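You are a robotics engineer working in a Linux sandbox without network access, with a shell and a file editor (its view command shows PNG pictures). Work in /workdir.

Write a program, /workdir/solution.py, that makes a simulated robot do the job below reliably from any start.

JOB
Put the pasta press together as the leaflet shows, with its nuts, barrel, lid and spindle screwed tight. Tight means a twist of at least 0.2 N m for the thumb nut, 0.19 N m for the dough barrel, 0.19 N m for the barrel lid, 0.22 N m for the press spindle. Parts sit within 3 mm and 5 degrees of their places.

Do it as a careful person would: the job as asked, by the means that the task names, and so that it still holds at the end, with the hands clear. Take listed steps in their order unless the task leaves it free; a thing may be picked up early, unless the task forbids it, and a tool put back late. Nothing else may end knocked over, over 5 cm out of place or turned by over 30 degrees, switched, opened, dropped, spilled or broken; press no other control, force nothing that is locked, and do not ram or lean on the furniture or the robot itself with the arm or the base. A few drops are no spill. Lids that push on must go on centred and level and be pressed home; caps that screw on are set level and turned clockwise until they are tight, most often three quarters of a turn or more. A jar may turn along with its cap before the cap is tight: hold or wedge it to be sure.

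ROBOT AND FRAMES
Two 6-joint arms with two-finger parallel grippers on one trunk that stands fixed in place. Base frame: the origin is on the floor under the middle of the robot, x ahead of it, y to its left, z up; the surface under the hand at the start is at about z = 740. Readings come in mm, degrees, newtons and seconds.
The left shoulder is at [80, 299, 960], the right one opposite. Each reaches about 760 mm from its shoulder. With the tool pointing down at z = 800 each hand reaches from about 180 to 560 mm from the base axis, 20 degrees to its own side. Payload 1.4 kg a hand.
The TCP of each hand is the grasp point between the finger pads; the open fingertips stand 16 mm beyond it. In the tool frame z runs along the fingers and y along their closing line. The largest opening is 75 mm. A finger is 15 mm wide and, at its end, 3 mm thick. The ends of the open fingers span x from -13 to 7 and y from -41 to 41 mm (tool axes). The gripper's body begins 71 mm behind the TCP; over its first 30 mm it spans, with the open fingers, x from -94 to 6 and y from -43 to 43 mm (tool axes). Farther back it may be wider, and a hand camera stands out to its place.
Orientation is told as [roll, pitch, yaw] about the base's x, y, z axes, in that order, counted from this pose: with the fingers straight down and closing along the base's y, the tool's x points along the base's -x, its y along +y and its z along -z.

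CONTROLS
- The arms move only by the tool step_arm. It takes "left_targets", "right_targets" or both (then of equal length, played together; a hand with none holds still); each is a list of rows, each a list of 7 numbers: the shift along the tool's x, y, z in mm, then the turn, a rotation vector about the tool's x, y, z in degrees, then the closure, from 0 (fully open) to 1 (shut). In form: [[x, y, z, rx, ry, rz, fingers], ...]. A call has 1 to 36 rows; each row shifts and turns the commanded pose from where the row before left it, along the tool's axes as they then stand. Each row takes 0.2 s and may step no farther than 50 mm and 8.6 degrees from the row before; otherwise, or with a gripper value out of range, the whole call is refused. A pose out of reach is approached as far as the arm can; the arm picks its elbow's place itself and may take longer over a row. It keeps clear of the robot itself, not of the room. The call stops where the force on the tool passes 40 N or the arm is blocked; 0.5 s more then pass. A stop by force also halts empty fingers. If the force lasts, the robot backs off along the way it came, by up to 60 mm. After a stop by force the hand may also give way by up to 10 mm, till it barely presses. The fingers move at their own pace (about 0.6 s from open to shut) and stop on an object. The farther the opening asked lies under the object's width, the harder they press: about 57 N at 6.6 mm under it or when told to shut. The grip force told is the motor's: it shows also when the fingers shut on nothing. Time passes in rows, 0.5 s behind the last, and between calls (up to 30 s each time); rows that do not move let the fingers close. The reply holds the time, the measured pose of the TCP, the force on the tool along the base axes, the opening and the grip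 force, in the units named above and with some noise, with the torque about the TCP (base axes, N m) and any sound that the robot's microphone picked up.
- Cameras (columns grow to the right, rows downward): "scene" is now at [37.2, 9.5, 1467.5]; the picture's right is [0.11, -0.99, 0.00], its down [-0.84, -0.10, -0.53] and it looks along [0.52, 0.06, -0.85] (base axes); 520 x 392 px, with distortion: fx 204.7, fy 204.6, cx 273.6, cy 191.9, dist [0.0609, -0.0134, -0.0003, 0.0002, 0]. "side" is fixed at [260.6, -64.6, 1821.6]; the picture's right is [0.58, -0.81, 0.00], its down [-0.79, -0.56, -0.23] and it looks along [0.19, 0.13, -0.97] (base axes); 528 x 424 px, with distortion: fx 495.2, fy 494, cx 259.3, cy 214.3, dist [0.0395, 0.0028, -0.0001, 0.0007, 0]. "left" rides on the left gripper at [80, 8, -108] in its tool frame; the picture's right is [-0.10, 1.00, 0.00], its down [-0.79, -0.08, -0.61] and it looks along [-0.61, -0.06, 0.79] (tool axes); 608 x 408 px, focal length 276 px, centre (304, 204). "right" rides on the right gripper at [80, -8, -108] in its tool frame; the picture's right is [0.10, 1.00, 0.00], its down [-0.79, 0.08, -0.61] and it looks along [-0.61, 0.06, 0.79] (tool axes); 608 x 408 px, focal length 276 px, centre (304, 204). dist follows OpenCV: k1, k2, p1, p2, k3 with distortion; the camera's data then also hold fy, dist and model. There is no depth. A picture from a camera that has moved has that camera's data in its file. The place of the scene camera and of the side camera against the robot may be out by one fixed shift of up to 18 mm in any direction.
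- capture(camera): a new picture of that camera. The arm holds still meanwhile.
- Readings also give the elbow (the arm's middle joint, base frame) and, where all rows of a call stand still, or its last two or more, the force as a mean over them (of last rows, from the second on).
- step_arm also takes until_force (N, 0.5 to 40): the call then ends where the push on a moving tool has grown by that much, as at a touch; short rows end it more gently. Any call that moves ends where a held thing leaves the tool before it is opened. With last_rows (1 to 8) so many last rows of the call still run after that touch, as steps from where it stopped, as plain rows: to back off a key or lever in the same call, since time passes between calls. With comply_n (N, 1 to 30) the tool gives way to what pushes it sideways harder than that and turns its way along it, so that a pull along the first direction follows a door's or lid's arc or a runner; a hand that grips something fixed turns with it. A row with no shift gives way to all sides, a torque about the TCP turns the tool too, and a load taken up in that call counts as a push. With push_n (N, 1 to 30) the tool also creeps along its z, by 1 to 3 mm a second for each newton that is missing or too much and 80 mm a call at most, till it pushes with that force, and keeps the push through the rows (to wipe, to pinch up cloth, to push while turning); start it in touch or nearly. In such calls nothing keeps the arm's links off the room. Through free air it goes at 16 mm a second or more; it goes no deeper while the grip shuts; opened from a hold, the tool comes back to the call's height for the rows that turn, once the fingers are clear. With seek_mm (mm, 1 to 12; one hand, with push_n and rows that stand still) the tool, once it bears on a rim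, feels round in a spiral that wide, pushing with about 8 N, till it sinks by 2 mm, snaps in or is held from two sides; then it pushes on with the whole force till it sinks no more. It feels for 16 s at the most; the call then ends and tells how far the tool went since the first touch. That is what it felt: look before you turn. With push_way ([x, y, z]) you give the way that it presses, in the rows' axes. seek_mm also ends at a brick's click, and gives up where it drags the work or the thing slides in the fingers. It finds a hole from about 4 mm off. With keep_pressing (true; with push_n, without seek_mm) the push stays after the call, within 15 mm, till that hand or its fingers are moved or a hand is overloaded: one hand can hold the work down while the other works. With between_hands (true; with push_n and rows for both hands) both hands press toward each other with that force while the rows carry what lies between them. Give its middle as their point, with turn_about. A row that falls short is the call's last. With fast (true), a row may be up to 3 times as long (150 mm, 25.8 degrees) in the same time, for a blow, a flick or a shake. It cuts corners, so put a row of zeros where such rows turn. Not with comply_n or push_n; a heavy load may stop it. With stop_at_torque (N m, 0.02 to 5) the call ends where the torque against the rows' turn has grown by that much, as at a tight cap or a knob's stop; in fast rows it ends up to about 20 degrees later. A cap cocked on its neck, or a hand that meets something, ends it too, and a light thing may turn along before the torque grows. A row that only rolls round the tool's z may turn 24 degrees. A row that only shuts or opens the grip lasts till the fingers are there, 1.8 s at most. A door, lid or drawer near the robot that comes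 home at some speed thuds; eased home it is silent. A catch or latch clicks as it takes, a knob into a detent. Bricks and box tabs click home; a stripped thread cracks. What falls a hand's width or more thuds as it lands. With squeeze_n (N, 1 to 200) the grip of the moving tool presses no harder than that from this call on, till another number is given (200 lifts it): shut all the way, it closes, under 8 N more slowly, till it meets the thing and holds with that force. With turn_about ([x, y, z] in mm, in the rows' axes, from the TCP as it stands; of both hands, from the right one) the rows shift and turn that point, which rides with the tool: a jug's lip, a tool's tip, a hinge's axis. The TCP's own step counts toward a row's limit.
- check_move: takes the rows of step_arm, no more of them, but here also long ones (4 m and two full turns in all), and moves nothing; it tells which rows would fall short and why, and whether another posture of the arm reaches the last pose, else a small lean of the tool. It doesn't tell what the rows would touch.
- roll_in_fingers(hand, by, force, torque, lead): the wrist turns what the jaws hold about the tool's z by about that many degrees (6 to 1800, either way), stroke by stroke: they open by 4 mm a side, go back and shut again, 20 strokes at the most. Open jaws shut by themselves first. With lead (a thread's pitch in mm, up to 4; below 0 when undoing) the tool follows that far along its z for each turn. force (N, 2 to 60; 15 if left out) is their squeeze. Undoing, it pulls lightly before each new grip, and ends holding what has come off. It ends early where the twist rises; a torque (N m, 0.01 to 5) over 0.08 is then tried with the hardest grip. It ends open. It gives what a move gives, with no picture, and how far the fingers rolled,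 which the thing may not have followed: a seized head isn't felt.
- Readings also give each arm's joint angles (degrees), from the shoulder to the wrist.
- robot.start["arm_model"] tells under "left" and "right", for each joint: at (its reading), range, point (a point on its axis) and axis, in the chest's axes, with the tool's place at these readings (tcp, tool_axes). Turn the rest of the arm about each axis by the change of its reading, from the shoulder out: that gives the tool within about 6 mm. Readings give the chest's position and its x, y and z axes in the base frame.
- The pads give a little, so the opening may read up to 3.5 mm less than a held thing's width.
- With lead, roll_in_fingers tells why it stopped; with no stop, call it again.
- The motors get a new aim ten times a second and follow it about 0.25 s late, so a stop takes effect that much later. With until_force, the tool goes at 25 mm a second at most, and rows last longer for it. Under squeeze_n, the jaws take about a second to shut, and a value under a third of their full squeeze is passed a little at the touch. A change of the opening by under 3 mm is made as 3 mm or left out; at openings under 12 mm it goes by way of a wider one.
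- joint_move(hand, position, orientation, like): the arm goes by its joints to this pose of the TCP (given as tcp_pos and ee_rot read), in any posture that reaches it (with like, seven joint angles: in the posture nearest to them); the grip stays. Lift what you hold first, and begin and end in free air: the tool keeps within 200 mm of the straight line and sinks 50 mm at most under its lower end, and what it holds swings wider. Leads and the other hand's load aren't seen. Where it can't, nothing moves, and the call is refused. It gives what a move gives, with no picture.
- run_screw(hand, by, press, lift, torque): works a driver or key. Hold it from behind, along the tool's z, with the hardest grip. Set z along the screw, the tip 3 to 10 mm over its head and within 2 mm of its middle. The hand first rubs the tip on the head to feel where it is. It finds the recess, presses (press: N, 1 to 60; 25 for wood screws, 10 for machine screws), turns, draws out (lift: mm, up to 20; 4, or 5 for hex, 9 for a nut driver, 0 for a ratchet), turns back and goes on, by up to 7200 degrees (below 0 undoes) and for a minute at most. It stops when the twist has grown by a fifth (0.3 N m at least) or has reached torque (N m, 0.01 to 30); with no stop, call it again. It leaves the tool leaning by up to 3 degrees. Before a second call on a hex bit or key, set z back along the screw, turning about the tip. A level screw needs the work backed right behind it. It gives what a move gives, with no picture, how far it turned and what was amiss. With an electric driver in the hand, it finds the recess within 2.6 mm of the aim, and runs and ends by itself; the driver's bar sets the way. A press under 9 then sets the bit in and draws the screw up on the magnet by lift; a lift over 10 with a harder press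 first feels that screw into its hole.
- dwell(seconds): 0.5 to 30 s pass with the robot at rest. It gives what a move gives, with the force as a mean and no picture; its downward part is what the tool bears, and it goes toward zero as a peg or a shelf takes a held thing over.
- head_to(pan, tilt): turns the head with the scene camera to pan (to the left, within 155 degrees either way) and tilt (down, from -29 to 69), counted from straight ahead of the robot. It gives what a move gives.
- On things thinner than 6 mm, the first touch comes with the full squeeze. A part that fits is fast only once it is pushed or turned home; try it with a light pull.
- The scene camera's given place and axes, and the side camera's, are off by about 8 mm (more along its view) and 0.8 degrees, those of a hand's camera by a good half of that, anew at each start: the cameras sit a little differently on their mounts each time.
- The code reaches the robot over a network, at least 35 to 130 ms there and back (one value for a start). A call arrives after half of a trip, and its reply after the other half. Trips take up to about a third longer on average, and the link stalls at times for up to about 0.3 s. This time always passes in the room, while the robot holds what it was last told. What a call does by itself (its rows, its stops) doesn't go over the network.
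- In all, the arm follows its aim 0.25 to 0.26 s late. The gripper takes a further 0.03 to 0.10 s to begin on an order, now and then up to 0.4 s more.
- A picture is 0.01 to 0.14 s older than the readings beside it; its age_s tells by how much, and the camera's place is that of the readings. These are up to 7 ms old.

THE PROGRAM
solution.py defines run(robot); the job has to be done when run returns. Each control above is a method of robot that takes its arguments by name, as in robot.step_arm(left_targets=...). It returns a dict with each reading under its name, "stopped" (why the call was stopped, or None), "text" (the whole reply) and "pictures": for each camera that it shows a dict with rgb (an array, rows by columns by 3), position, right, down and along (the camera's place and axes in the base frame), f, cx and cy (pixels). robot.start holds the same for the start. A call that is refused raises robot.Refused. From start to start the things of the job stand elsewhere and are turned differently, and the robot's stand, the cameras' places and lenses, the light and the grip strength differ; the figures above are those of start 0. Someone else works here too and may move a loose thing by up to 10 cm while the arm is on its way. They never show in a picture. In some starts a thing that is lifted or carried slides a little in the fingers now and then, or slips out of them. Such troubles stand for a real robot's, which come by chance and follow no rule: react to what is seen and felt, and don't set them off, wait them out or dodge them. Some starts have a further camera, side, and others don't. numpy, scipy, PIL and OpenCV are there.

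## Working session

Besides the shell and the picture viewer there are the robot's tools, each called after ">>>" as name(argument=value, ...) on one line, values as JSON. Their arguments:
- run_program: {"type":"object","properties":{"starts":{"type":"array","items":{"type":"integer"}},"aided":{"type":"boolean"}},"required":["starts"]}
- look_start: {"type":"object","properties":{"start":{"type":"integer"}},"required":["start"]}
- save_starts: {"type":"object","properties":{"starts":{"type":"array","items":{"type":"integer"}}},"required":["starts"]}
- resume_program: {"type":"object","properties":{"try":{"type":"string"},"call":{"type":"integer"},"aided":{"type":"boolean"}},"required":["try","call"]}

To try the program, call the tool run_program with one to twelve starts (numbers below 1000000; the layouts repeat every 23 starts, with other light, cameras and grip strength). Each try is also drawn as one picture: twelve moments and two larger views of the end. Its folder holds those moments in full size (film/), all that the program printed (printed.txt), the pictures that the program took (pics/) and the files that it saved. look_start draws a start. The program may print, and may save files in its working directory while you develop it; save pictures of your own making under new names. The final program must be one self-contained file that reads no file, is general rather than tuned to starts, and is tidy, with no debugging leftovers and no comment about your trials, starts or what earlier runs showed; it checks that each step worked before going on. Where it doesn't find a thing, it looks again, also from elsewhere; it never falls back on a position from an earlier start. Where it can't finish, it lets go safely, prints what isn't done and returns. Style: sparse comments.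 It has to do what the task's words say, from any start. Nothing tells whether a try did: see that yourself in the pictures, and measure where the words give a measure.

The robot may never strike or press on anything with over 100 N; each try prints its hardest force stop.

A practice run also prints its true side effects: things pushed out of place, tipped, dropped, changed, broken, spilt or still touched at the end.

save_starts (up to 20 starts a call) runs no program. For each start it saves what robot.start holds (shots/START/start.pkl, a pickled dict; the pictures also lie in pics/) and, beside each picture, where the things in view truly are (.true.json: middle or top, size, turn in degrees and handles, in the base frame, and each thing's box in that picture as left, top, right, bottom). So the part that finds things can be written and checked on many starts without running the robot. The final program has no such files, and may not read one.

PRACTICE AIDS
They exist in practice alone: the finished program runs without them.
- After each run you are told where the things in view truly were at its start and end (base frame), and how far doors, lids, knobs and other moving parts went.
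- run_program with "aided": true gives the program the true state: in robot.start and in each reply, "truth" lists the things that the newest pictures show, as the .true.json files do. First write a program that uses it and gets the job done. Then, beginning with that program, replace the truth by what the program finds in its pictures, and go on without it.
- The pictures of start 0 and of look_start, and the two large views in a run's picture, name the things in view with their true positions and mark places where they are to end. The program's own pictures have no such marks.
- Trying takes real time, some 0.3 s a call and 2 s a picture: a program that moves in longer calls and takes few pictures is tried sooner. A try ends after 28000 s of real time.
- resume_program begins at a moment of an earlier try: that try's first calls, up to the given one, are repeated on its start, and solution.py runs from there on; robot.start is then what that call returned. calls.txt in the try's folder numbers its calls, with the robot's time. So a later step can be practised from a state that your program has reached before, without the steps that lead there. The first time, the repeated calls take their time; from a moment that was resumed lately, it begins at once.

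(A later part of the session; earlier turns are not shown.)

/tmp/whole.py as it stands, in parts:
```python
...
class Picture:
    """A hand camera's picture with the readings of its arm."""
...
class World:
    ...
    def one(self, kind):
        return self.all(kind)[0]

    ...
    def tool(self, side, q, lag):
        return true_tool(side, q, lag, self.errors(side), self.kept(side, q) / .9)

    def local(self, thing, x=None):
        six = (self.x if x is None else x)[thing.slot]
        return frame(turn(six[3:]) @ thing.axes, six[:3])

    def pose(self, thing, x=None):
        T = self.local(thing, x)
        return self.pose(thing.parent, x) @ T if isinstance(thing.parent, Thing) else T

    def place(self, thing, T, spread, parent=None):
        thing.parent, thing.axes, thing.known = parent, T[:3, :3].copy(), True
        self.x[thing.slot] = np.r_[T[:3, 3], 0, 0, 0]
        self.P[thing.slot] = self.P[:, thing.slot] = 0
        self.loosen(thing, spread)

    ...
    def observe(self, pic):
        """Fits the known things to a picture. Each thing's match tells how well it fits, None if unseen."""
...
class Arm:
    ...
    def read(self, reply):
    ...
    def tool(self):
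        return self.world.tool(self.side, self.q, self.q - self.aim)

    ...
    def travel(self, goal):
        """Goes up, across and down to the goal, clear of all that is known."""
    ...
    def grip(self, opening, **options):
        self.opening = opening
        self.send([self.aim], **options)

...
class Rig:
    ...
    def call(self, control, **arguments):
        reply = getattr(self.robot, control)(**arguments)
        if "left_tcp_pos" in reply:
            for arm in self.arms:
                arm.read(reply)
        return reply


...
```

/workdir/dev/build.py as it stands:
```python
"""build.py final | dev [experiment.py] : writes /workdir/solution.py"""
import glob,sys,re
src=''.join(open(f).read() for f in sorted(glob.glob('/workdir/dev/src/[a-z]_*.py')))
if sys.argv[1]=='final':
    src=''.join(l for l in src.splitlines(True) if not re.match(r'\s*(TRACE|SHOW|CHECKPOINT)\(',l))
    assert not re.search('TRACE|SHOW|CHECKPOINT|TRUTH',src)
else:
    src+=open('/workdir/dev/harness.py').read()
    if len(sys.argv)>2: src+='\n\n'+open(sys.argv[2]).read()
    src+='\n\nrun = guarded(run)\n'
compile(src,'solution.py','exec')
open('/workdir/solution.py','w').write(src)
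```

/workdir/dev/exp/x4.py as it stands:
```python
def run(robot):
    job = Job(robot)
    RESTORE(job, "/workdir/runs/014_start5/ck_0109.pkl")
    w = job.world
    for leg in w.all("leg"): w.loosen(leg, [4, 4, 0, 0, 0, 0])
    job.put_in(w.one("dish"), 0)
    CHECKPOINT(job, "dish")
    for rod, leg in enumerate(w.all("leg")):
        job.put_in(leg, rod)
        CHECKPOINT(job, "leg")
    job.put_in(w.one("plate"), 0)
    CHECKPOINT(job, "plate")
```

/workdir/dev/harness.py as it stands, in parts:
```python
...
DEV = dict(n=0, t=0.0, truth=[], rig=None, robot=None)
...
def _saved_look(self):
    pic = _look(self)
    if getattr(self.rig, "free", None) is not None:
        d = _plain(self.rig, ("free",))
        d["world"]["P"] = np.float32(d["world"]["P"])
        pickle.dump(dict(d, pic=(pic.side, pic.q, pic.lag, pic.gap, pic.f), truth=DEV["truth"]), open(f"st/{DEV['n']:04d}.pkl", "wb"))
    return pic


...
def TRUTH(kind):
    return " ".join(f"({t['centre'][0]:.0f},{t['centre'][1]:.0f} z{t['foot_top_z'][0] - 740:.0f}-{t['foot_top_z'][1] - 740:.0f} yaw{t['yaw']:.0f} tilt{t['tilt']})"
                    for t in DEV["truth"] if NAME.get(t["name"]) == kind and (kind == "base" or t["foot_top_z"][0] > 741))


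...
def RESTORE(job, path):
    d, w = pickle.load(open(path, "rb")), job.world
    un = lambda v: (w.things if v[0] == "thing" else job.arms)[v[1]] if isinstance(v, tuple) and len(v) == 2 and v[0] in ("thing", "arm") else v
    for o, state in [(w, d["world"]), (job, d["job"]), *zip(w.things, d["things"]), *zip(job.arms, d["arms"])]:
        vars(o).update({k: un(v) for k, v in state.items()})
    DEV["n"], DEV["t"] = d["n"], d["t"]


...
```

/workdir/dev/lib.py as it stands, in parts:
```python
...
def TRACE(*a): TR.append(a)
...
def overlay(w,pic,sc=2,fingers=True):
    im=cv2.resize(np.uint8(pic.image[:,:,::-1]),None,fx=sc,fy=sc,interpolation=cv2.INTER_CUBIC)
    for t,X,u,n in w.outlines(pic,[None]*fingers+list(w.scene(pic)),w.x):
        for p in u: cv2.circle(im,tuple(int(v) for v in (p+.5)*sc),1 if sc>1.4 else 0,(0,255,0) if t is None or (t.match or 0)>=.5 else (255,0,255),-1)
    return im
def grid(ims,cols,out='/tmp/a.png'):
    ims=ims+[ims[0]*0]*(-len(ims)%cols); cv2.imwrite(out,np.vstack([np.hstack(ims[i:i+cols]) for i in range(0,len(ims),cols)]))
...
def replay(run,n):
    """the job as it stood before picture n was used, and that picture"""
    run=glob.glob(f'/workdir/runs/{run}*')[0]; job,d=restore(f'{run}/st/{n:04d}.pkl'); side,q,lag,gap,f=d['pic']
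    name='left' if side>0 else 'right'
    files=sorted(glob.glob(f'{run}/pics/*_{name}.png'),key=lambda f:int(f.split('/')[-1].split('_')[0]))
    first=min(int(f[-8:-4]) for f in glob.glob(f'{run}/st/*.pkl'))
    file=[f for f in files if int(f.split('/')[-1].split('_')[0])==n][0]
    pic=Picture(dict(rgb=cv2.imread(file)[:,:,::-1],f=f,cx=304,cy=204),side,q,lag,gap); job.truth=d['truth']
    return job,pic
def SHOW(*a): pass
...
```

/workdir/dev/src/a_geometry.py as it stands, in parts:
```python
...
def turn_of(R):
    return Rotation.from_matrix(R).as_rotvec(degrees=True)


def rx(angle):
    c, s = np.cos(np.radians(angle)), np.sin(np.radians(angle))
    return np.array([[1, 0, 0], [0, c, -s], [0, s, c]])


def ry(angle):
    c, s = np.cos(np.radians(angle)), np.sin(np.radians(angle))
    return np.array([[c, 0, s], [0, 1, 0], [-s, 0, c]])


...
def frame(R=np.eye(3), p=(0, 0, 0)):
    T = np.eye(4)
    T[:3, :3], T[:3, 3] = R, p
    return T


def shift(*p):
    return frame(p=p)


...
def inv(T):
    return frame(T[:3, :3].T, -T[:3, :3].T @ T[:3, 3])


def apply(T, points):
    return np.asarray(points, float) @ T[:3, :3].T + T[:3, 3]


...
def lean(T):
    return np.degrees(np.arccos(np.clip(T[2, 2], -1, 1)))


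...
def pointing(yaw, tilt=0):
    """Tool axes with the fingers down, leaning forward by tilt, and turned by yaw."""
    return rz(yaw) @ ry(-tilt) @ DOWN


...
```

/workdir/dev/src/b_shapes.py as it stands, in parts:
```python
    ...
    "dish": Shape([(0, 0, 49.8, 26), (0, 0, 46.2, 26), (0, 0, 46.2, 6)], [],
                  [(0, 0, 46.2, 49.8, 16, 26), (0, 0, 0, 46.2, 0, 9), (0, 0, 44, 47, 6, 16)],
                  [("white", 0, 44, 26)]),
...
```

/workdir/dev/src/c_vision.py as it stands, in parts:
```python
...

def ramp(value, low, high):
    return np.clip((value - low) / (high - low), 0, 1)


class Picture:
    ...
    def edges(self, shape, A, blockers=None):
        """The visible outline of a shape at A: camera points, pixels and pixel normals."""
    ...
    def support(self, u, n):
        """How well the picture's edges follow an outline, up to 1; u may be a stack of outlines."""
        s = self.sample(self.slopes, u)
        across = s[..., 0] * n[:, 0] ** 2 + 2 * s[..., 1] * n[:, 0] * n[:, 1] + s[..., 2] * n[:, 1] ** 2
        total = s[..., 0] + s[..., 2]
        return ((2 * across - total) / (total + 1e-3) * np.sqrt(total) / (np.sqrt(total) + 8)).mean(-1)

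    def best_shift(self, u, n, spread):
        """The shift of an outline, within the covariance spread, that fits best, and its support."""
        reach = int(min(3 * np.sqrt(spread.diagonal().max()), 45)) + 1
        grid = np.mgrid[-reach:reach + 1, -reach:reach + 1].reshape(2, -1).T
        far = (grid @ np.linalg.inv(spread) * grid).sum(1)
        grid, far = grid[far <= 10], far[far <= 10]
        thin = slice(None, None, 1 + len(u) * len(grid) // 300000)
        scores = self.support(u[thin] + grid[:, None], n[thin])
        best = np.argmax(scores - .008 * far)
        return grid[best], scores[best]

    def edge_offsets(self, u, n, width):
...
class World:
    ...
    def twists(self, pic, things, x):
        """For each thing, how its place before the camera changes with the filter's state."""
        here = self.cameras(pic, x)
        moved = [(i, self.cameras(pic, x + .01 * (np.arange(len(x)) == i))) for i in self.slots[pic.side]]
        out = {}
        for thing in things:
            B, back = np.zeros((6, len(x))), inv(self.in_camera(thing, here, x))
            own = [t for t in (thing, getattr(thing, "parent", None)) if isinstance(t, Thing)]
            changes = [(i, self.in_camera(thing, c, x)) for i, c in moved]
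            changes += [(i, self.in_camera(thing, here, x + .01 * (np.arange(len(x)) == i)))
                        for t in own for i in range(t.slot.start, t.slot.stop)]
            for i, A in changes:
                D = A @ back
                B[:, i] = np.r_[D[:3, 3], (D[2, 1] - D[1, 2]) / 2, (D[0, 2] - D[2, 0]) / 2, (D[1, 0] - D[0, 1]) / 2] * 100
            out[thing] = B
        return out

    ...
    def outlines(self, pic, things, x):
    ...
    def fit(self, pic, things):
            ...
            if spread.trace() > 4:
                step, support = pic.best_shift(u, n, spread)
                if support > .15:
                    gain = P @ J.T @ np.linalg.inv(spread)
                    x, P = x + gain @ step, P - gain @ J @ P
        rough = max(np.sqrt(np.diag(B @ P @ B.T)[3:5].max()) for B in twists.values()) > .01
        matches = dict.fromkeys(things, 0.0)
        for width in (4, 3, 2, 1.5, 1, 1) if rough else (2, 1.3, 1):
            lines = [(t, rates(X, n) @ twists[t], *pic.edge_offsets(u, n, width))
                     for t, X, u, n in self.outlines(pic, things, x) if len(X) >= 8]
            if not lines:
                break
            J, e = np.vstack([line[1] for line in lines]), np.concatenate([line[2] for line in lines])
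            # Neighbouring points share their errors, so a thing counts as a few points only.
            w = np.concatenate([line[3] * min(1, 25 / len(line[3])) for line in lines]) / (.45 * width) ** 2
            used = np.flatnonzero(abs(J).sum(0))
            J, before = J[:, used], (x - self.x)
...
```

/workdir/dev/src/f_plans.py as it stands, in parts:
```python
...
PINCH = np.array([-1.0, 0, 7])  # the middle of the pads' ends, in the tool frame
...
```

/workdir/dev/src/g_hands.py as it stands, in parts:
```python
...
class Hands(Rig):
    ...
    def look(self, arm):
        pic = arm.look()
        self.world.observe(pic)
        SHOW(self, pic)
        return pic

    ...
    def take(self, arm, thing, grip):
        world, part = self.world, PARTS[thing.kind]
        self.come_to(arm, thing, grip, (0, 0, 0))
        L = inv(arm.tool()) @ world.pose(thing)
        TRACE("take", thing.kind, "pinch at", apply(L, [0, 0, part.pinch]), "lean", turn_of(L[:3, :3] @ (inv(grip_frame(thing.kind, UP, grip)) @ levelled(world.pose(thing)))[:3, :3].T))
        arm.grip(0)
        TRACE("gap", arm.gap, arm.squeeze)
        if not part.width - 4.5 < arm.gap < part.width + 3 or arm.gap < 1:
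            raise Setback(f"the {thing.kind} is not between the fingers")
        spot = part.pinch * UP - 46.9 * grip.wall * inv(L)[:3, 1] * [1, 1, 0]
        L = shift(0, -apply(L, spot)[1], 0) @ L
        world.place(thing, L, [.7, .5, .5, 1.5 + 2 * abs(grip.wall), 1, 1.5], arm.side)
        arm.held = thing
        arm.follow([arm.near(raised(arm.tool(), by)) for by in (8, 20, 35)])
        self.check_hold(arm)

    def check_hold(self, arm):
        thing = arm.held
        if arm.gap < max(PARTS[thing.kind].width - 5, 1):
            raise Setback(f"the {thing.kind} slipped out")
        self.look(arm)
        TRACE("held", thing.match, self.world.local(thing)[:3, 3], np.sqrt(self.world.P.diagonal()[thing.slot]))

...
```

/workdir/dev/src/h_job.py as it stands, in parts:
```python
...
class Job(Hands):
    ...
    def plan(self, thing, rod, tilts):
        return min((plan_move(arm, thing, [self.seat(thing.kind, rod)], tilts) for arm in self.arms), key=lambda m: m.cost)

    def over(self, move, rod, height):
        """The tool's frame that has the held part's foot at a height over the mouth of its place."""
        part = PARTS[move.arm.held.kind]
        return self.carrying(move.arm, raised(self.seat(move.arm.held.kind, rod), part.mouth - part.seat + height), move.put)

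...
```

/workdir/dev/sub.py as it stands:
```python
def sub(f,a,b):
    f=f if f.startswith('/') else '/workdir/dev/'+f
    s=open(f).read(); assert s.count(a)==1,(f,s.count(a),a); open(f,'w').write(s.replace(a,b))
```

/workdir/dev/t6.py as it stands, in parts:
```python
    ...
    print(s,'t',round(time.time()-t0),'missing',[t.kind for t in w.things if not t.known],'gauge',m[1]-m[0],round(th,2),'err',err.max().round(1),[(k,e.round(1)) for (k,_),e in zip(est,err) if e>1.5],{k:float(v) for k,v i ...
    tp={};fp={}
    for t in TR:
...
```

```bash
cd /workdir/dev; python - <<'EOF'
from sub import sub
sub('harness.py','''truth=DEV["truth"]), open''','''truth=DEV["truth"],
                         png=cv2.imencode(".png", DEV["reply"]["pictures"][self.name]["rgb"][:300])[1]), open''')
s=open('lib.py').read(); i=s.index("    name='left' if side>0"); j=s.index("    return job,pic")
open('lib.py','w').write(s[:i]+"    pic=Picture(dict(rgb=cv2.imdecode(d['png'],1),f=f,cx=304,cy=204),side,q,lag,gap); job.truth=d['truth']\n"+s[j:])
EOF
cat > exp/x5.py <<'EOF'
def run(robot):
    job = Job(robot)
    RESTORE(job, "/workdir/runs/014_start5/ck_0109.pkl")
    w = job.world
    dish = w.one("dish")
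    move = job.plan(dish, 0, (0,))
    arm = move.arm
    job.take(arm, dish, move.take)
    TRACE(TRUTH("dish"), lean(arm.tool() @ w.local(dish)), (arm.tool() @ w.local(dish))[:3, 3])
    arm.travel(job.over(move, 0, 22))
    job.check_hold(arm)
    TRACE(TRUTH("dish"), lean(arm.tool() @ w.local(dish)), (arm.tool() @ w.local(dish))[:3, 3], TRUTH("base"), w.pose(w.one("base"))[:3, 3])
    job.call("capture", camera="right")
    job.arms[1].travel(frame(pointing(60, 50), [290, -160, 830]))
    job.look(job.arms[1])
EOF
python build.py dev exp/x5.py
```

```text
(no output)
```

>>> resume_program(try="014_start5", call=109, aided=true)

```text
start 5: the program ran to its end; ended at 191 s after 16 calls; force stops 0; side effects: pp dish is still touched; picture: runs/017_start5/film.png
truly, at the start (base frame, mm): pasta press base middle [520.0, -18.0, 787.0], turned -89.0 degrees; pasta dish middle [522.0, 347.0, 753.0], turned 10.0 degrees; three-armed plate middle [646.0, -216.0, 749.0], turned -86.0 degrees; wooden leg middle [345.0, -135.0, 770.0], turned -58.0 degrees; wooden leg middle [495.0, -211.0, 770.0], turned -118.0 degrees; wooden leg middle [537.0, -143.0, 770.0], turned -24.0 degrees; pasta die middle [408.0, 126.0, 749.0], turned 35.0 degrees; dough piston middle [658.0, 56.0, 761.0], turned 170.0 degrees; dough barrel middle [528.0, 226.0, 778.0], turned -5.0 degrees; barrel lid middle [661.0, 302.0, 751.0], turned 166.0 degrees; press spindle middle [388.0, -368.0, 767.0], turned 114.0 degrees; thumb nut middle [421.0, -464.0, 747.0], turned -34.0 degrees; thumb nut middle [380.0, -206.0, 747.0], turned -32.0 degrees; thumb nut middle [439.0, -169.0, 747.0], turned 22.0 degrees; spindle holder middle [525.0, -365.0, 755.0], turned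 -90.0 degrees; small reamer cone middle [565.0, -545.0, 760.0], turned -90.0 degrees
truly, at the end (base frame, mm): pasta press base middle [300.0, -16.0, 787.0], turned 20.0 degrees; pasta dish middle [298.0, -17.0, 783.0], turned -33.0 degrees; three-armed plate middle [646.0, -216.0, 749.0], turned -86.0 degrees; wooden leg middle [340.0, -141.0, 770.0], turned -58.0 degrees; wooden leg middle [495.0, -211.0, 770.0], turned -118.0 degrees; wooden leg middle [537.0, -143.0, 770.0], turned -24.0 degrees; pasta die middle [408.0, 126.0, 749.0], turned 35.0 degrees; dough piston middle [658.0, 56.0, 761.0], turned 170.0 degrees; dough barrel middle [528.0, 226.0, 778.0], turned -5.0 degrees; barrel lid middle [661.0, 302.0, 751.0], turned 166.0 degrees; press spindle middle [388.0, -368.0, 767.0], turned 114.0 degrees; thumb nut middle [421.0, -464.0, 747.0], turned -34.0 degrees; thumb nut middle [380.0, -206.0, 747.0], turned -32.0 degrees; thumb nut middle [439.0, -169.0, 747.0], turned 22.0 degrees; spindle holder middle [525.0, -365.0, 755.0], turned -90.0 degrees
```

```bash
cd /workdir; grep -h -v -e settle runs/017*/out.txt | cut -c1-200; ls runs/017*/st; cp runs/017*/ov/$(ls runs/017*/ov | tail -1) /tmp/a.jpg
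```

```text
171s #111 look dish:0.89 barrel:0.90 lid:0.99
173s #113 look dish:0.86 barrel:0.88 lid:0.98
177s #117 look dish:0.93 lid:1.00
177s #117 take dish pinch at [ -0.06 -46.25  15.3 ] lean [0.42 0.31 0.49]
178s #118 gap 3.9 58.5
179s #120 look dish*:0.70 barrel:0.88 lid:0.96
179s #120 held 0.7 [ -1.83 -40.79  34.99] [0.21 0.28 0.38 0.29 0.35 1.47]
179s #120 (519,347 z25-55 yaw14 tilt3) 2.53 [516.83 348.43 767.58]
184s #122 look base:0.66 dish*:0.68 leg:0.26 nut:0.90 die:0.90
184s #122 held 0.68 [ -1.82 -40.61  35.05] [0.19 0.26 0.36 0.23 0.31 1.38]
184s #122 (298,-17 z27-61 yaw-34 tilt4) 1.06 [295.62 -14.67 771.59] (300,-16 z0-95 yaw20 tilt0) [298.64 -16.37 740.07]
191s #125 look base:0.49 leg:0.93 leg:0.42 leg:0.87 plate:0.81 nut:0.70 nut:0.88 die:0.50 barrel:0.79 piston:0.67
191s #125 END cpu 1
0111.pkl
0113.pkl
0117.pkl
0120.pkl
0122.pkl
0125.pkl
```

View /tmp/a.jpg

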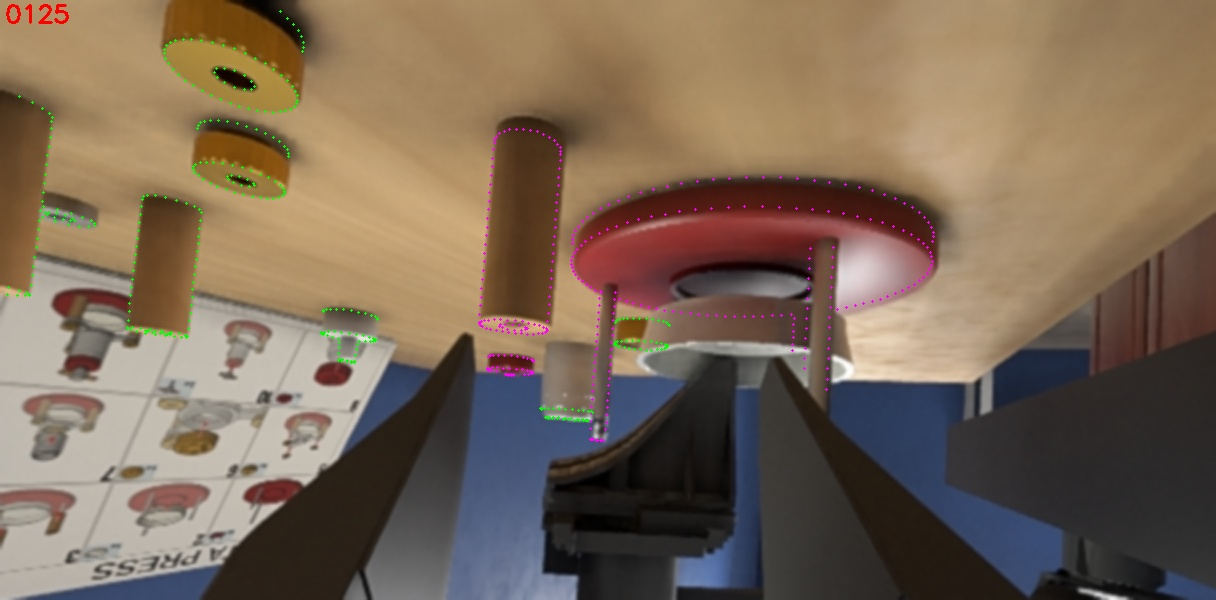

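```bash
cd /workdir/dev; cat > t16.py <<'EOF'
from lib import *
ims=[]
for n in (120,122):
  for ax in (-8,-4,0,4,8):
    for ay in (0,):
        job,pic=replay('017',n); w=job.world; d=w.one('dish'); L0=w.local(replay('017',120)[0].world.one('dish')) if 0 else replay('017',120)[0].world.local(replay('017',120)[0].world.one('dish'))
        L=shift(*PINCH)@frame(rx(ax)@ry(ay))@shift(*-PINCH)@L0
        w.place(d,L,[1,1,1,1.5,1.5,1.5],1); w.observe(pic); L=w.local(d); T=job.arms[0].tool()@L
        print(n,ax,ay,round(d.match,2),L[:3,3],turn_of(L[:3,:3]@L0[:3,:3].T),T[:3,3],round(lean(T),1),apply(inv(L),PINCH),round(norm(apply(inv(L),PINCH)[:2]),1))
        if n==120 and ax in(-4,4): ims.append(overlay(w,pic,4,False)[300:1100,400:1400])
grid(ims,2)
EOF
python t16.py
```

```text
120 -8 0 0.13 [  0.01 -37.35  40.49] [-8. -0.  0.] [514.23 350.07 761.6 ] 8.2 [-13.69  44.    19.84] 46.1
120 -4 0 0.75 [ -2.11 -41.84  36.24] [ 0.07  2.45 -0.56] [517.51 347.3  766.55] 4.0 [-16.63  43.44  21.04] 46.5
120 0 0 1.0 [ -2.63 -41.29  34.51] [-0.31  1.01 -0.19] [517.72 348.3  768.14] 2.6 [-16.42  42.75  19.16] 45.8
120 4 0 0.5 [  0.95 -42.14  33.02] [ 2.16  0.52 -0.07] [514.54 346.66 769.83] 3.0 [-12.8   43.7   19.59] 45.5
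120 8 0 0.32 [  0.01 -45.13  28.9 ] [8. 0. 0.] [516.19 344.93 774.41] 8.1 [-13.69  44.    19.84] 46.1
122 -8 0 0.21 [  0.01 -37.35  40.49] [-8. -0.  0.] [295.23 -11.55 765.77] 11.0 [-13.69  44.    19.84] 46.1
122 -4 0 0.98 [ -2.71 -41.16  34.92] [-0.57  1.01 -0.24] [296.15 -15.57 771.78] 3.8 [-16.48  42.77  19.39] 45.8
122 0 0 0.63 [ -1.14 -40.89  34.92] [-0.19 -1.35  0.26] [294.91 -14.57 771.74] 3.3 [-14.12  43.14  19.78] 45.4
122 4 0 0.52 [  0.84 -42.14  33.47] [ 1.76  0.31 -0.04] [292.66 -14.53 773.37] 1.4 [-12.9   43.87  19.71] 45.7
122 8 0 0.3 [  0.01 -45.13  28.9 ] [8. 0. 0.] [292.22 -16.98 778.45] 5.1 [-13.69  44.    19.84] 46.1
```

View /tmp/a.png

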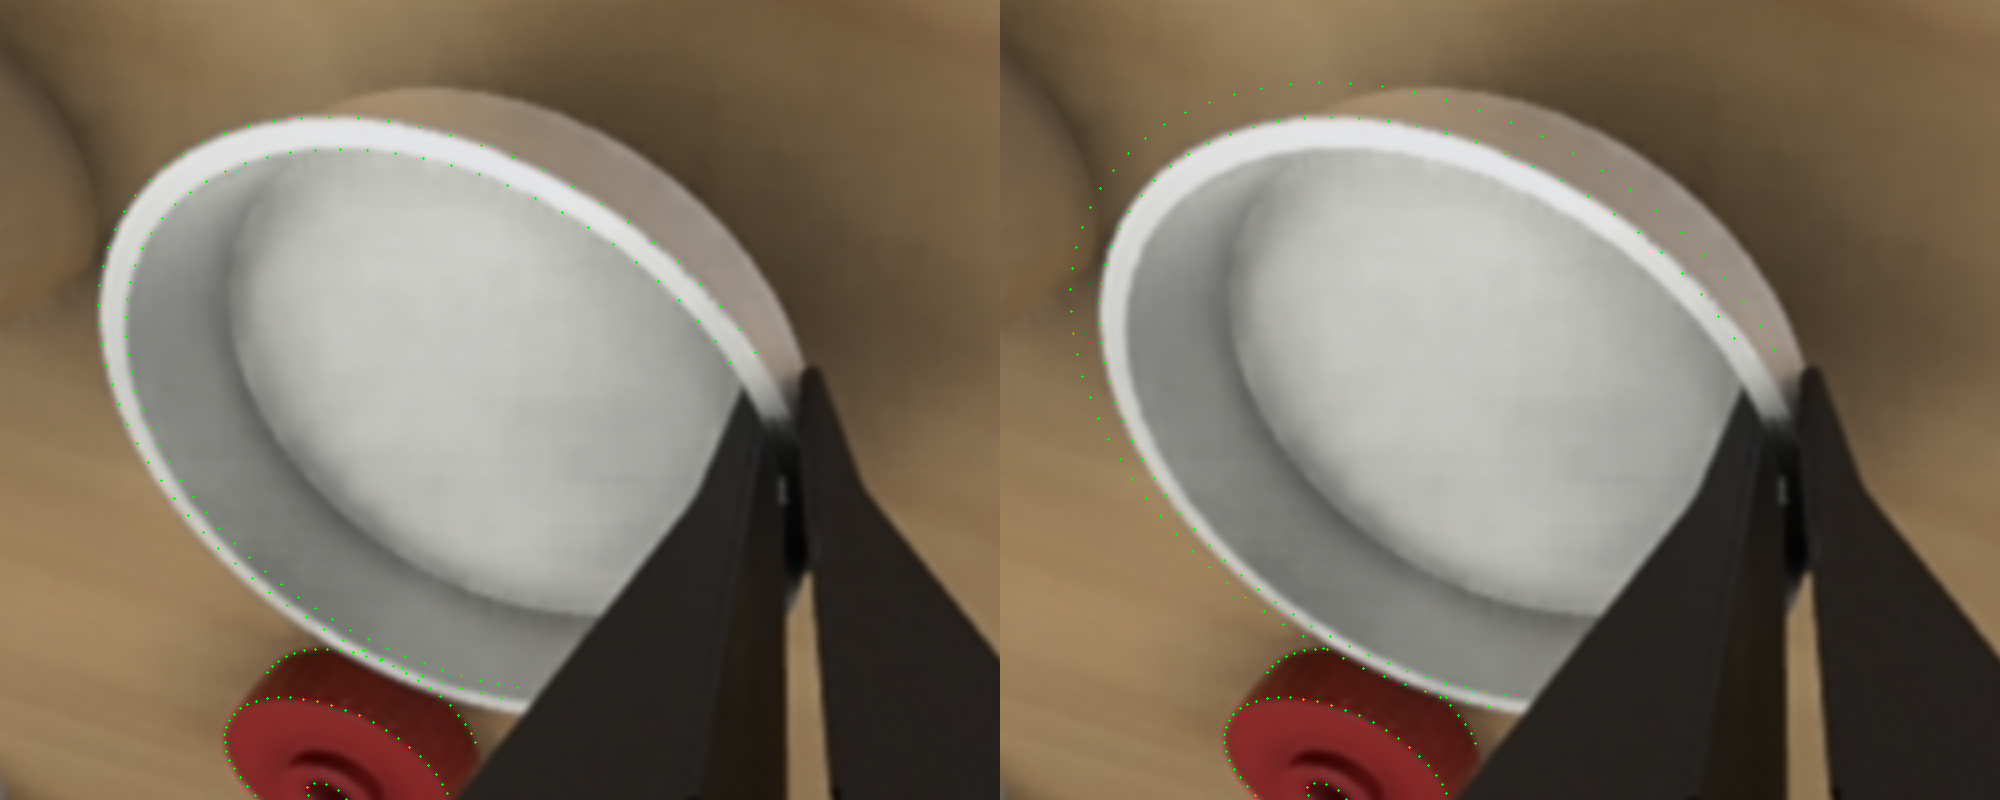

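```bash
cd /workdir/dev; python - <<'EOF'
from sub import sub
sub('src/c_vision.py','''        """How well the picture's edges follow an outline, up to 1; u may be a stack of outlines."""''','''        """How well the picture's edges follow each point of an outline, up to 1; u may be a stack of outlines."""''')
sub('src/c_vision.py','''        return ((2 * across - total) / (total + 1e-3) * np.sqrt(total) / (np.sqrt(total) + 8)).mean(-1)''','''        return (2 * across - total) / (total + 1e-3) * np.sqrt(total) / (np.sqrt(total) + 8)''')
sub('src/c_vision.py','''        scores = self.support(u[thin] + grid[:, None], n[thin])
        best = np.argmax(scores - .008 * far)
        return grid[best], scores[best]
''','''        scores = self.support(u[thin] + grid[:, None], n[thin]).mean(1)
        best = np.argmax(scores - .008 * far)
        return grid[best], scores[best]

    def best_twist(self, u, n, rates, spread):
        """The change of pose, within the covariance spread, that lays an outline best on the picture's edges."""
        thin = slice(None, None, 1 + len(u) // 100)
        u, n, rates = u[thin], n[thin], rates[thin]
        profiles = self.support(u + np.arange(-14, 14.1, .5)[:, None, None] * n, n)
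        profiles -= .5 * cv2.blur(profiles, (1, 9))
        values, axes = np.linalg.eigh(spread)
        root, draws = axes * np.sqrt(np.maximum(values, 0)), np.zeros((1, 6))
        for width in (1.3, .6, .3, .15):
            draws = draws[np.arange(len(SCATTER)) % len(draws)] + width * SCATTER
            index = np.clip(np.round(2 * draws @ (rates @ root).T + 28), 0, 56).astype(int)
            scores = profiles[index, np.arange(len(u))].mean(1) - .002 * (draws ** 2).sum(1)
            draws = draws[np.argsort(-scores)[:int(30 * width)]]
        return root @ draws[0]
''')
sub('src/c_vision.py','''

def ramp(''','''SCATTER = np.random.default_rng(0).normal(size=(1200, 6))


def ramp(''')
s=open('src/c_vision.py').read(); i=s.index("        for thing in things:\n            _, X, u, n = next("); j=s.index("            lines = [(t, rates")
open('src/c_vision.py','w').write(s[:i]+'''        for thing, B in twists.items():
            _, X, u, n = next(self.outlines(pic, [thing], x))
            if len(X) < 8:
                continue
            J = rates(np.tile(X.mean(0), (2, 1)), np.eye(2)) @ B
            spread = J @ P @ J.T
            if spread.trace() > 18:
                step, support = pic.best_shift(u, n, spread)
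                if support > .15:
                    gain = P @ J.T @ np.linalg.inv(spread + 4 * np.eye(2))
                    x, P = x + gain @ step, P - gain @ J @ P
                    _, X, u, n = next(self.outlines(pic, [thing], x))
            G, spread = rates(X, n), B @ P @ B.T
            if len(X) >= 8 and (G @ spread * G).sum(1).mean() > .5:
                H = 15 * G.T @ G / len(G)
                gain = P @ B.T @ np.linalg.inv(np.eye(6) + H @ spread) @ H
                x, P = x + gain @ pic.best_twist(u, n, G, spread), P - gain @ B @ P
        matches = dict.fromkeys(things, 0.0)
        for width in (1.8, 1.3, 1):
'''+s[j:])
sub('src/b_shapes.py','[(0, 0, 46.2, 49.8, 16, 26), (0, 0, 0, 46.2, 0, 9), (0, 0, 44, 47, 6, 16)]','[(0, 0, 46.2, 49.8, 21, 26), (0, 0, 0, 31, 0, 9), (0, 0, 43, 46.2, 6, 21), (0, 0, 0, 45, 6, 9)]')
EOF
cat > t16.py <<'EOF'
from lib import *
ims=[]
for n in (120,122):
    for ax in (-4,0,4):
        job,pic=replay('017',n); w=job.world; d=w.one('dish'); w0=replay('017',120)[0].world; L0=w0.local(w0.one('dish'))
        L=shift(*PINCH)@frame(rx(ax))@shift(*-PINCH)@L0
        t0=time.time(); w.place(d,L,[2,1,2,3,2,2],1); w.observe(pic); L=w.local(d); T=job.arms[0].tool()@L
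        print(n,ax,round(d.match,2),L[:3,3],turn_of(L[:3,:3]@L0[:3,:3].T),T[:3,3],round(lean(T),1),round(time.time()-t0,2))
        if ax==0: ims.append(overlay(w,pic,3,False)[200:850,300:1100])
grid(ims,2)
EOF
python t16.py; sed -i 's/^    tp={};fp={}/    continue/' t6.py; (python t6.py 0 1 2 3 4 5 > /tmp/o1 & python t6.py 6 7 8 9 10 11 > /tmp/o2; wait; cat /tmp/o1 /tmp/o2)
```

```text
120 -4 1.0 [ -2.67 -41.24  34.45] [-0.43  1.02  0.03] [517.76 348.38 768.19] 2.6 0.05
120 0 1.0 [ -2.79 -41.46  34.76] [-0.27  0.9  -0.2 ] [517.94 348.15 767.92] 2.5 0.04
120 4 1.0 [ -2.84 -41.59  34.9 ] [-0.15  0.84 -0.45] [518.02 348.03 767.8 ] 2.5 0.04
122 -4 0.98 [ -2.73 -41.12  34.81] [-0.6   1.03  0.01] [296.21 -15.52 771.8 ] 3.8 0.1
122 0 0.98 [ -2.85 -41.32  35.09] [-0.49  0.93 -0.22] [296.21 -15.79 771.53] 3.7 0.11
122 4 0.98 [ -2.88 -41.4   35.2 ] [-0.43  0.86 -0.49] [296.18 -15.89 771.43] 3.6 0.1
0 t 34 missing [] gauge [-8.58 -0.08] 0.27 err 1.2 [] {'base': 0.0, 'plate': 0.4, 'spindle': 0.3}
1 t 33 missing [] gauge [-3.95 -3.8 ] -0.02 err 1.7 [('spindle', 1.7)] {'base': -0.5, 'plate': 0.3, 'spindle': 0.2}
2 t 43 missing [] gauge [-4.69 -1.97] 0.12 err 2.9 [('spindle', 2.9)] {'base': -0.2, 'plate': -0.3, 'spindle': 5.1}
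3 t 41 missing [] gauge [ 4.47 -7.67] -0.33 err 2.3 [('plate', 2.3)] {'base': 0.3, 'plate': 0.2, 'spindle': 0.1}
4 t 31 missing [] gauge [ 7.2  -3.27] 0.12 err 1.5 [('nut', 1.5)] {'base': 0.2, 'plate': 0.0, 'spindle': 0.5}
5 t 29 missing [] gauge [0.24 0.  ] 0.03 err 1.9 [('nut', 1.9)] {'base': -0.1, 'plate': -0.3, 'spindle': -0.3}
6 t 33 missing [] gauge [-6.49  0.15] 0.01 err 1.3 [] {'base': -0.3, 'plate': 0.1, 'spindle': -0.9}
7 t 32 missing [] gauge [ 2.21 -2.85] -0.15 err 1.7 [('nut', 1.7)] {'base': -0.0, 'plate': -0.2, 'spindle': 0.7}
8 t 37 missing [] gauge [ 1.19 -1.25] -0.15 err 1.8 [('plate', 1.5), ('spindle', 1.8)] {'base': 0.3, 'plate': 0.3, 'spindle': -17.4}
9 t 34 missing [] gauge [ 5.04 -4.21] -0.16 err 1.4 [] {'base': -0.3, 'plate': 0.3, 'spindle': 0.3}
10 t 29 missing [] gauge [ 0.99 -1.45] 0.1 err 2.2 [('plate', 2.1), ('nut', 1.7), ('spindle', 2.2)] {'base': -0.2, 'plate': -0.3, 'spindle': -8.3}
11 t 36 missing [] gauge [7.59 5.99] 0.62 err 1.7 [('barrel', 1.7)] {'base': 0.1, 'plate': 0.3, 'spindle': -2.4}
```

View /tmp/a.png

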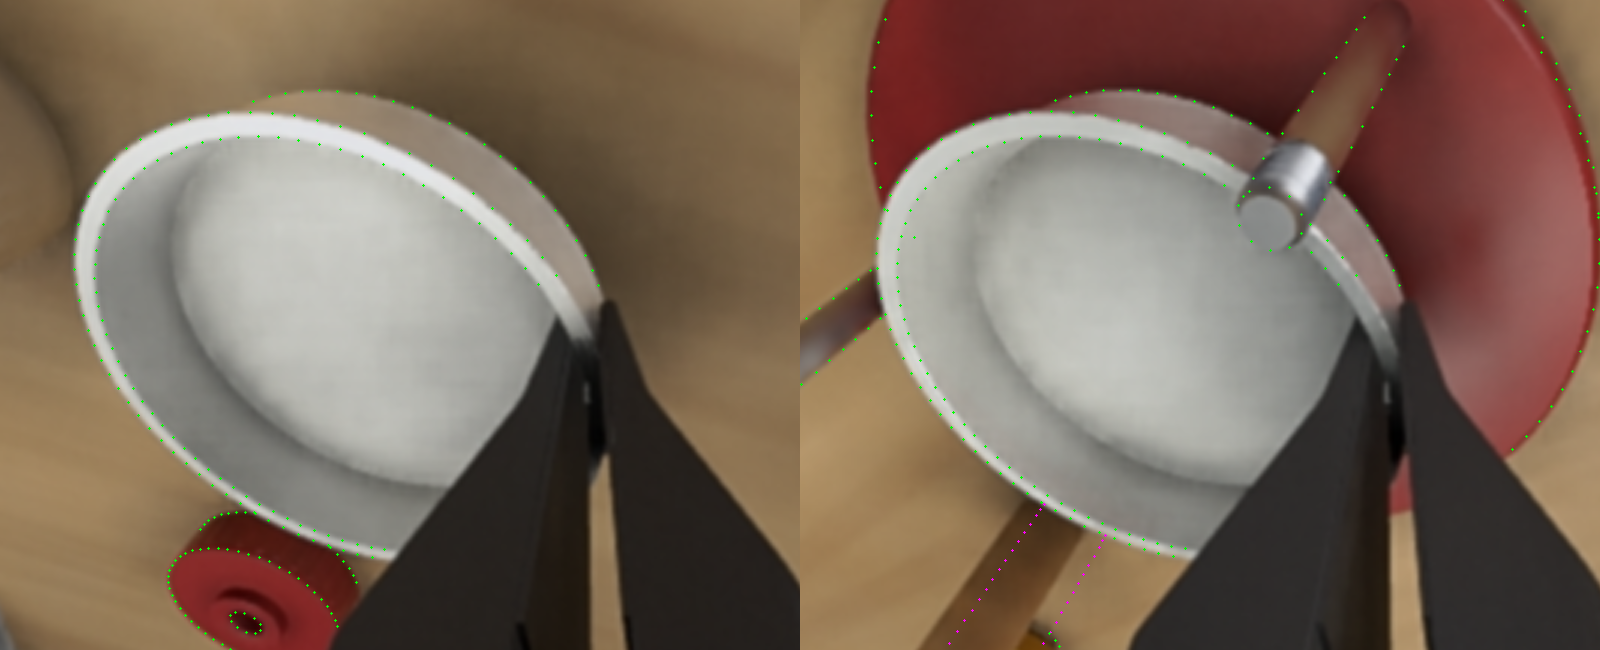

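```bash
cd /workdir/dev; python - <<'EOF'
from sub import sub
sub('src/g_hands.py','world.place(thing, L, [.7, .5, .5, 1.5 + 2 * abs(grip.wall), 1, 1.5], arm.side)','world.place(thing, L, [2, 1, 1.5, 3, 2, 2] if grip.wall else [.7, .6, .5, 1.5, 1.2, 1.5], arm.side)')
EOF
python build.py dev exp/x4.py
```

```text
(no output)
```

>>> resume_program(try="014_start5", call=109, aided=true)

```text
start 5: the program ran to its end; ended at 325 s after 145 calls; force stops 0; side effects: pp leg0 is still touched; picture: runs/018_start5/film.png
truly, at the start (base frame, mm): pasta press base middle [520.0, -18.0, 787.0], turned -89.0 degrees; pasta dish middle [522.0, 347.0, 753.0], turned 10.0 degrees; three-armed plate middle [646.0, -216.0, 749.0], turned -86.0 degrees; wooden leg middle [345.0, -135.0, 770.0], turned -58.0 degrees; wooden leg middle [495.0, -211.0, 770.0], turned -118.0 degrees; wooden leg middle [537.0, -143.0, 770.0], turned -24.0 degrees; pasta die middle [408.0, 126.0, 749.0], turned 35.0 degrees; dough piston middle [658.0, 56.0, 761.0], turned 170.0 degrees; dough barrel middle [528.0, 226.0, 778.0], turned -5.0 degrees; barrel lid middle [661.0, 302.0, 751.0], turned 166.0 degrees; press spindle middle [388.0, -368.0, 767.0], turned 114.0 degrees; thumb nut middle [421.0, -464.0, 747.0], turned -34.0 degrees; thumb nut middle [380.0, -206.0, 747.0], turned -32.0 degrees; thumb nut middle [439.0, -169.0, 747.0], turned 22.0 degrees; spindle holder middle [525.0, -365.0, 755.0], turned -90.0 degrees; small reamer cone middle [565.0, -545.0, 760.0], turned -90.0 degrees
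truly, at the end (base frame, mm): pasta press base middle [300.0, -16.0, 787.0], turned 20.0 degrees; pasta dish middle [300.0, -16.0, 767.0], turned -33.0 degrees; three-armed plate middle [646.0, -216.0, 749.0], turned -86.0 degrees; wooden leg middle [366.0, -29.0, 865.0], turned -46.0 degrees; wooden leg middle [257.0, -68.0, 784.0], turned -92.0 degrees; wooden leg middle [537.0, -143.0, 770.0], turned -24.0 degrees; pasta die middle [408.0, 126.0, 749.0], turned 35.0 degrees; dough piston middle [658.0, 56.0, 761.0], turned 170.0 degrees; dough barrel middle [528.0, 226.0, 778.0], turned -5.0 degrees; barrel lid middle [661.0, 302.0, 751.0], turned 166.0 degrees; press spindle middle [388.0, -368.0, 767.0], turned 114.0 degrees; thumb nut middle [421.0, -464.0, 747.0], turned -34.0 degrees; thumb nut middle [380.0, -206.0, 747.0], turned -32.0 degrees; thumb nut middle [439.0, -169.0, 747.0], turned 22.0 degrees; spindle holder middle [525.0, -365.0, 755.0], turned -90.0 degrees
CRASH ^^^^^^^^^^
  File "solution.py", line 1436, in enter
    raise Setback(f"the {thing.kind} does not go in")
<run_path>.Setback: the leg does not go in
```

```bash
cd /workdir; grep -h -v -e settle -e look -e held -e " gap" runs/018*/out.txt | cut -c1-200
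```

```text
165s #109 PUT IN dish 0 0.51 left Grip(yaw=17.903300070262404, tilt=0, wall=-1) Grip(yaw=-28.97308468716399, tilt=0, wall=-1)
180s #120 take dish pinch at [ -1.13 -45.9   14.25] lean [0.36 0.3  0.17]
203s #140 peck dish [ 2.08 -0.81  3.92] [-0.74  0.63 -1.11] lean 0.48 [ 0.05  2.2  -0.23  0.21 -0.01  0.07]
204s #141 home [-0.23  1.04 -0.99] [-0.05  1.88  0.04 -0.04 -0.01 -0.05]
208s #145 FITTED dish 0.98 [ 0.19 -0.18 13.4 ] 0.24
208s #145    truth (300,-16 z14-40 yaw-33 tilt0) (300,-16 z0-95 yaw20 tilt0)
208s #145 CHECKPOINT dish
208s #145 PUT IN leg 0 0.0 right Grip(yaw=11.516128605899596, tilt=10, wall=0) Grip(yaw=37.875363227738525, tilt=10, wall=0)
227s #156 take leg pinch at [-0.82  0.14  6.65] lean [0.03 0.39 0.23]
244s #172 peck leg [1.5  2.12 5.72] [-0.73 -0.67 -6.68] lean 0.59 [-0.13  1.32  0.07  0.25 -0.25 -0.07]
246s #173 slide [ -0.43  -0.01 -27.41] [-0.27  0.96  0.88 -1.24 -1.02  0.93]
247s #174 slide [ -0.62  -0.42 -47.96] [ 0.01  1.06  0.8  -1.22  0.67 -0.69]
248s #175 slide [ -1.01   0.18 -67.74] [-0.37  0.99  1.1  -1.61 -1.12  0.75]
250s #176 slide [ -0.63  -0.67 -80.4 ] [-0.32  1.54  0.98 -1.86 -1.   -0.5 ]
251s #177 home [ -0.09  -1.24 -80.48] [-0.05  2.26 -0.02 -0.02 -0.21 -0.05]
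255s #181 FITTED leg 0.86 [ 0.13 65.9  12.54] 0.13
255s #181    truth (257,-68 z14-74 yaw-92 tilt0) (300,-16 z0-95 yaw20 tilt0)
255s #181 CHECKPOINT leg
255s #181 PUT IN leg 1 0.0 right Grip(yaw=29.672983135989355, tilt=10, wall=0) Grip(yaw=41.94030225097608, tilt=10, wall=0)
261s #188 take leg pinch at [-0.74 -0.04  6.07] lean [-0.19  0.53  0.57]
278s #204 peck leg [0.87 0.76 5.82] [-1.51 -0.16 -1.61] lean 0.38 [-0.1   1.97  0.05 -0.07 -0.09  0.01]
284s #211 peck leg [1.12 1.38 4.81] [-0.55 -0.77 -2.98] lean 0.73 [-0.    1.74  0.09 -0.13 -0.1  -0.09]
290s #217 peck leg [3.26 1.7  6.29] [ 0.89 -0.07 -1.97] lean 0.42 [-0.04  1.99 -0.06 -0.03 -0.01 -0.03]
297s #224 peck leg [2.75 3.45 5.5 ] [ 0.93  2.36 -0.82] lean 0.53 [-0.07  2.11 -0.03 -0.   -0.08 -0.06]
302s #230 peck leg [0.45 2.89 5.58] [-1.18  1.05 -1.83] lean 0.84 [-0.03  1.93  0.03 -0.05 -0.09 -0.02]
311s #239 peck leg [-1.76  0.62  4.58] [-3.03 -0.65 -0.77] lean 0.62 [-0.03  2.1   0.01 -0.04 -0.07 -0.03]
319s #248 peck leg [-0.1  -2.    4.98] [-1.34 -3.17 -0.6 ] lean 0.94 [-0.03  2.14  0.01 -0.01 -0.07 -0.02]
325s #254 peck leg [ 1.8  -1.51  5.06] [ 0.07 -2.44 -0.76] lean 0.95 [-0.1   2.06  0.09 -0.11 -0.06  0.01]
Traceback (most recent call last):
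  File "solution.py", line 1587, in run
    body(robot)
    ~~~~^^^^^^^
  File "solution.py", line 1604, in run
    job.put_in(leg, rod)
    ~~~~~~~~~~^^^^^^^^^^
  File "solution.py", line 1457, in put_in
    self.enter(move, rod)
    ~~~~~~~~~~^^^^^^^^^^^
  File "solution.py", line 1436, in enter
    raise Setback(f"the {thing.kind} does not go in")
<run_path>.Setback: the leg does not go in
325s #254 END cpu 5
```

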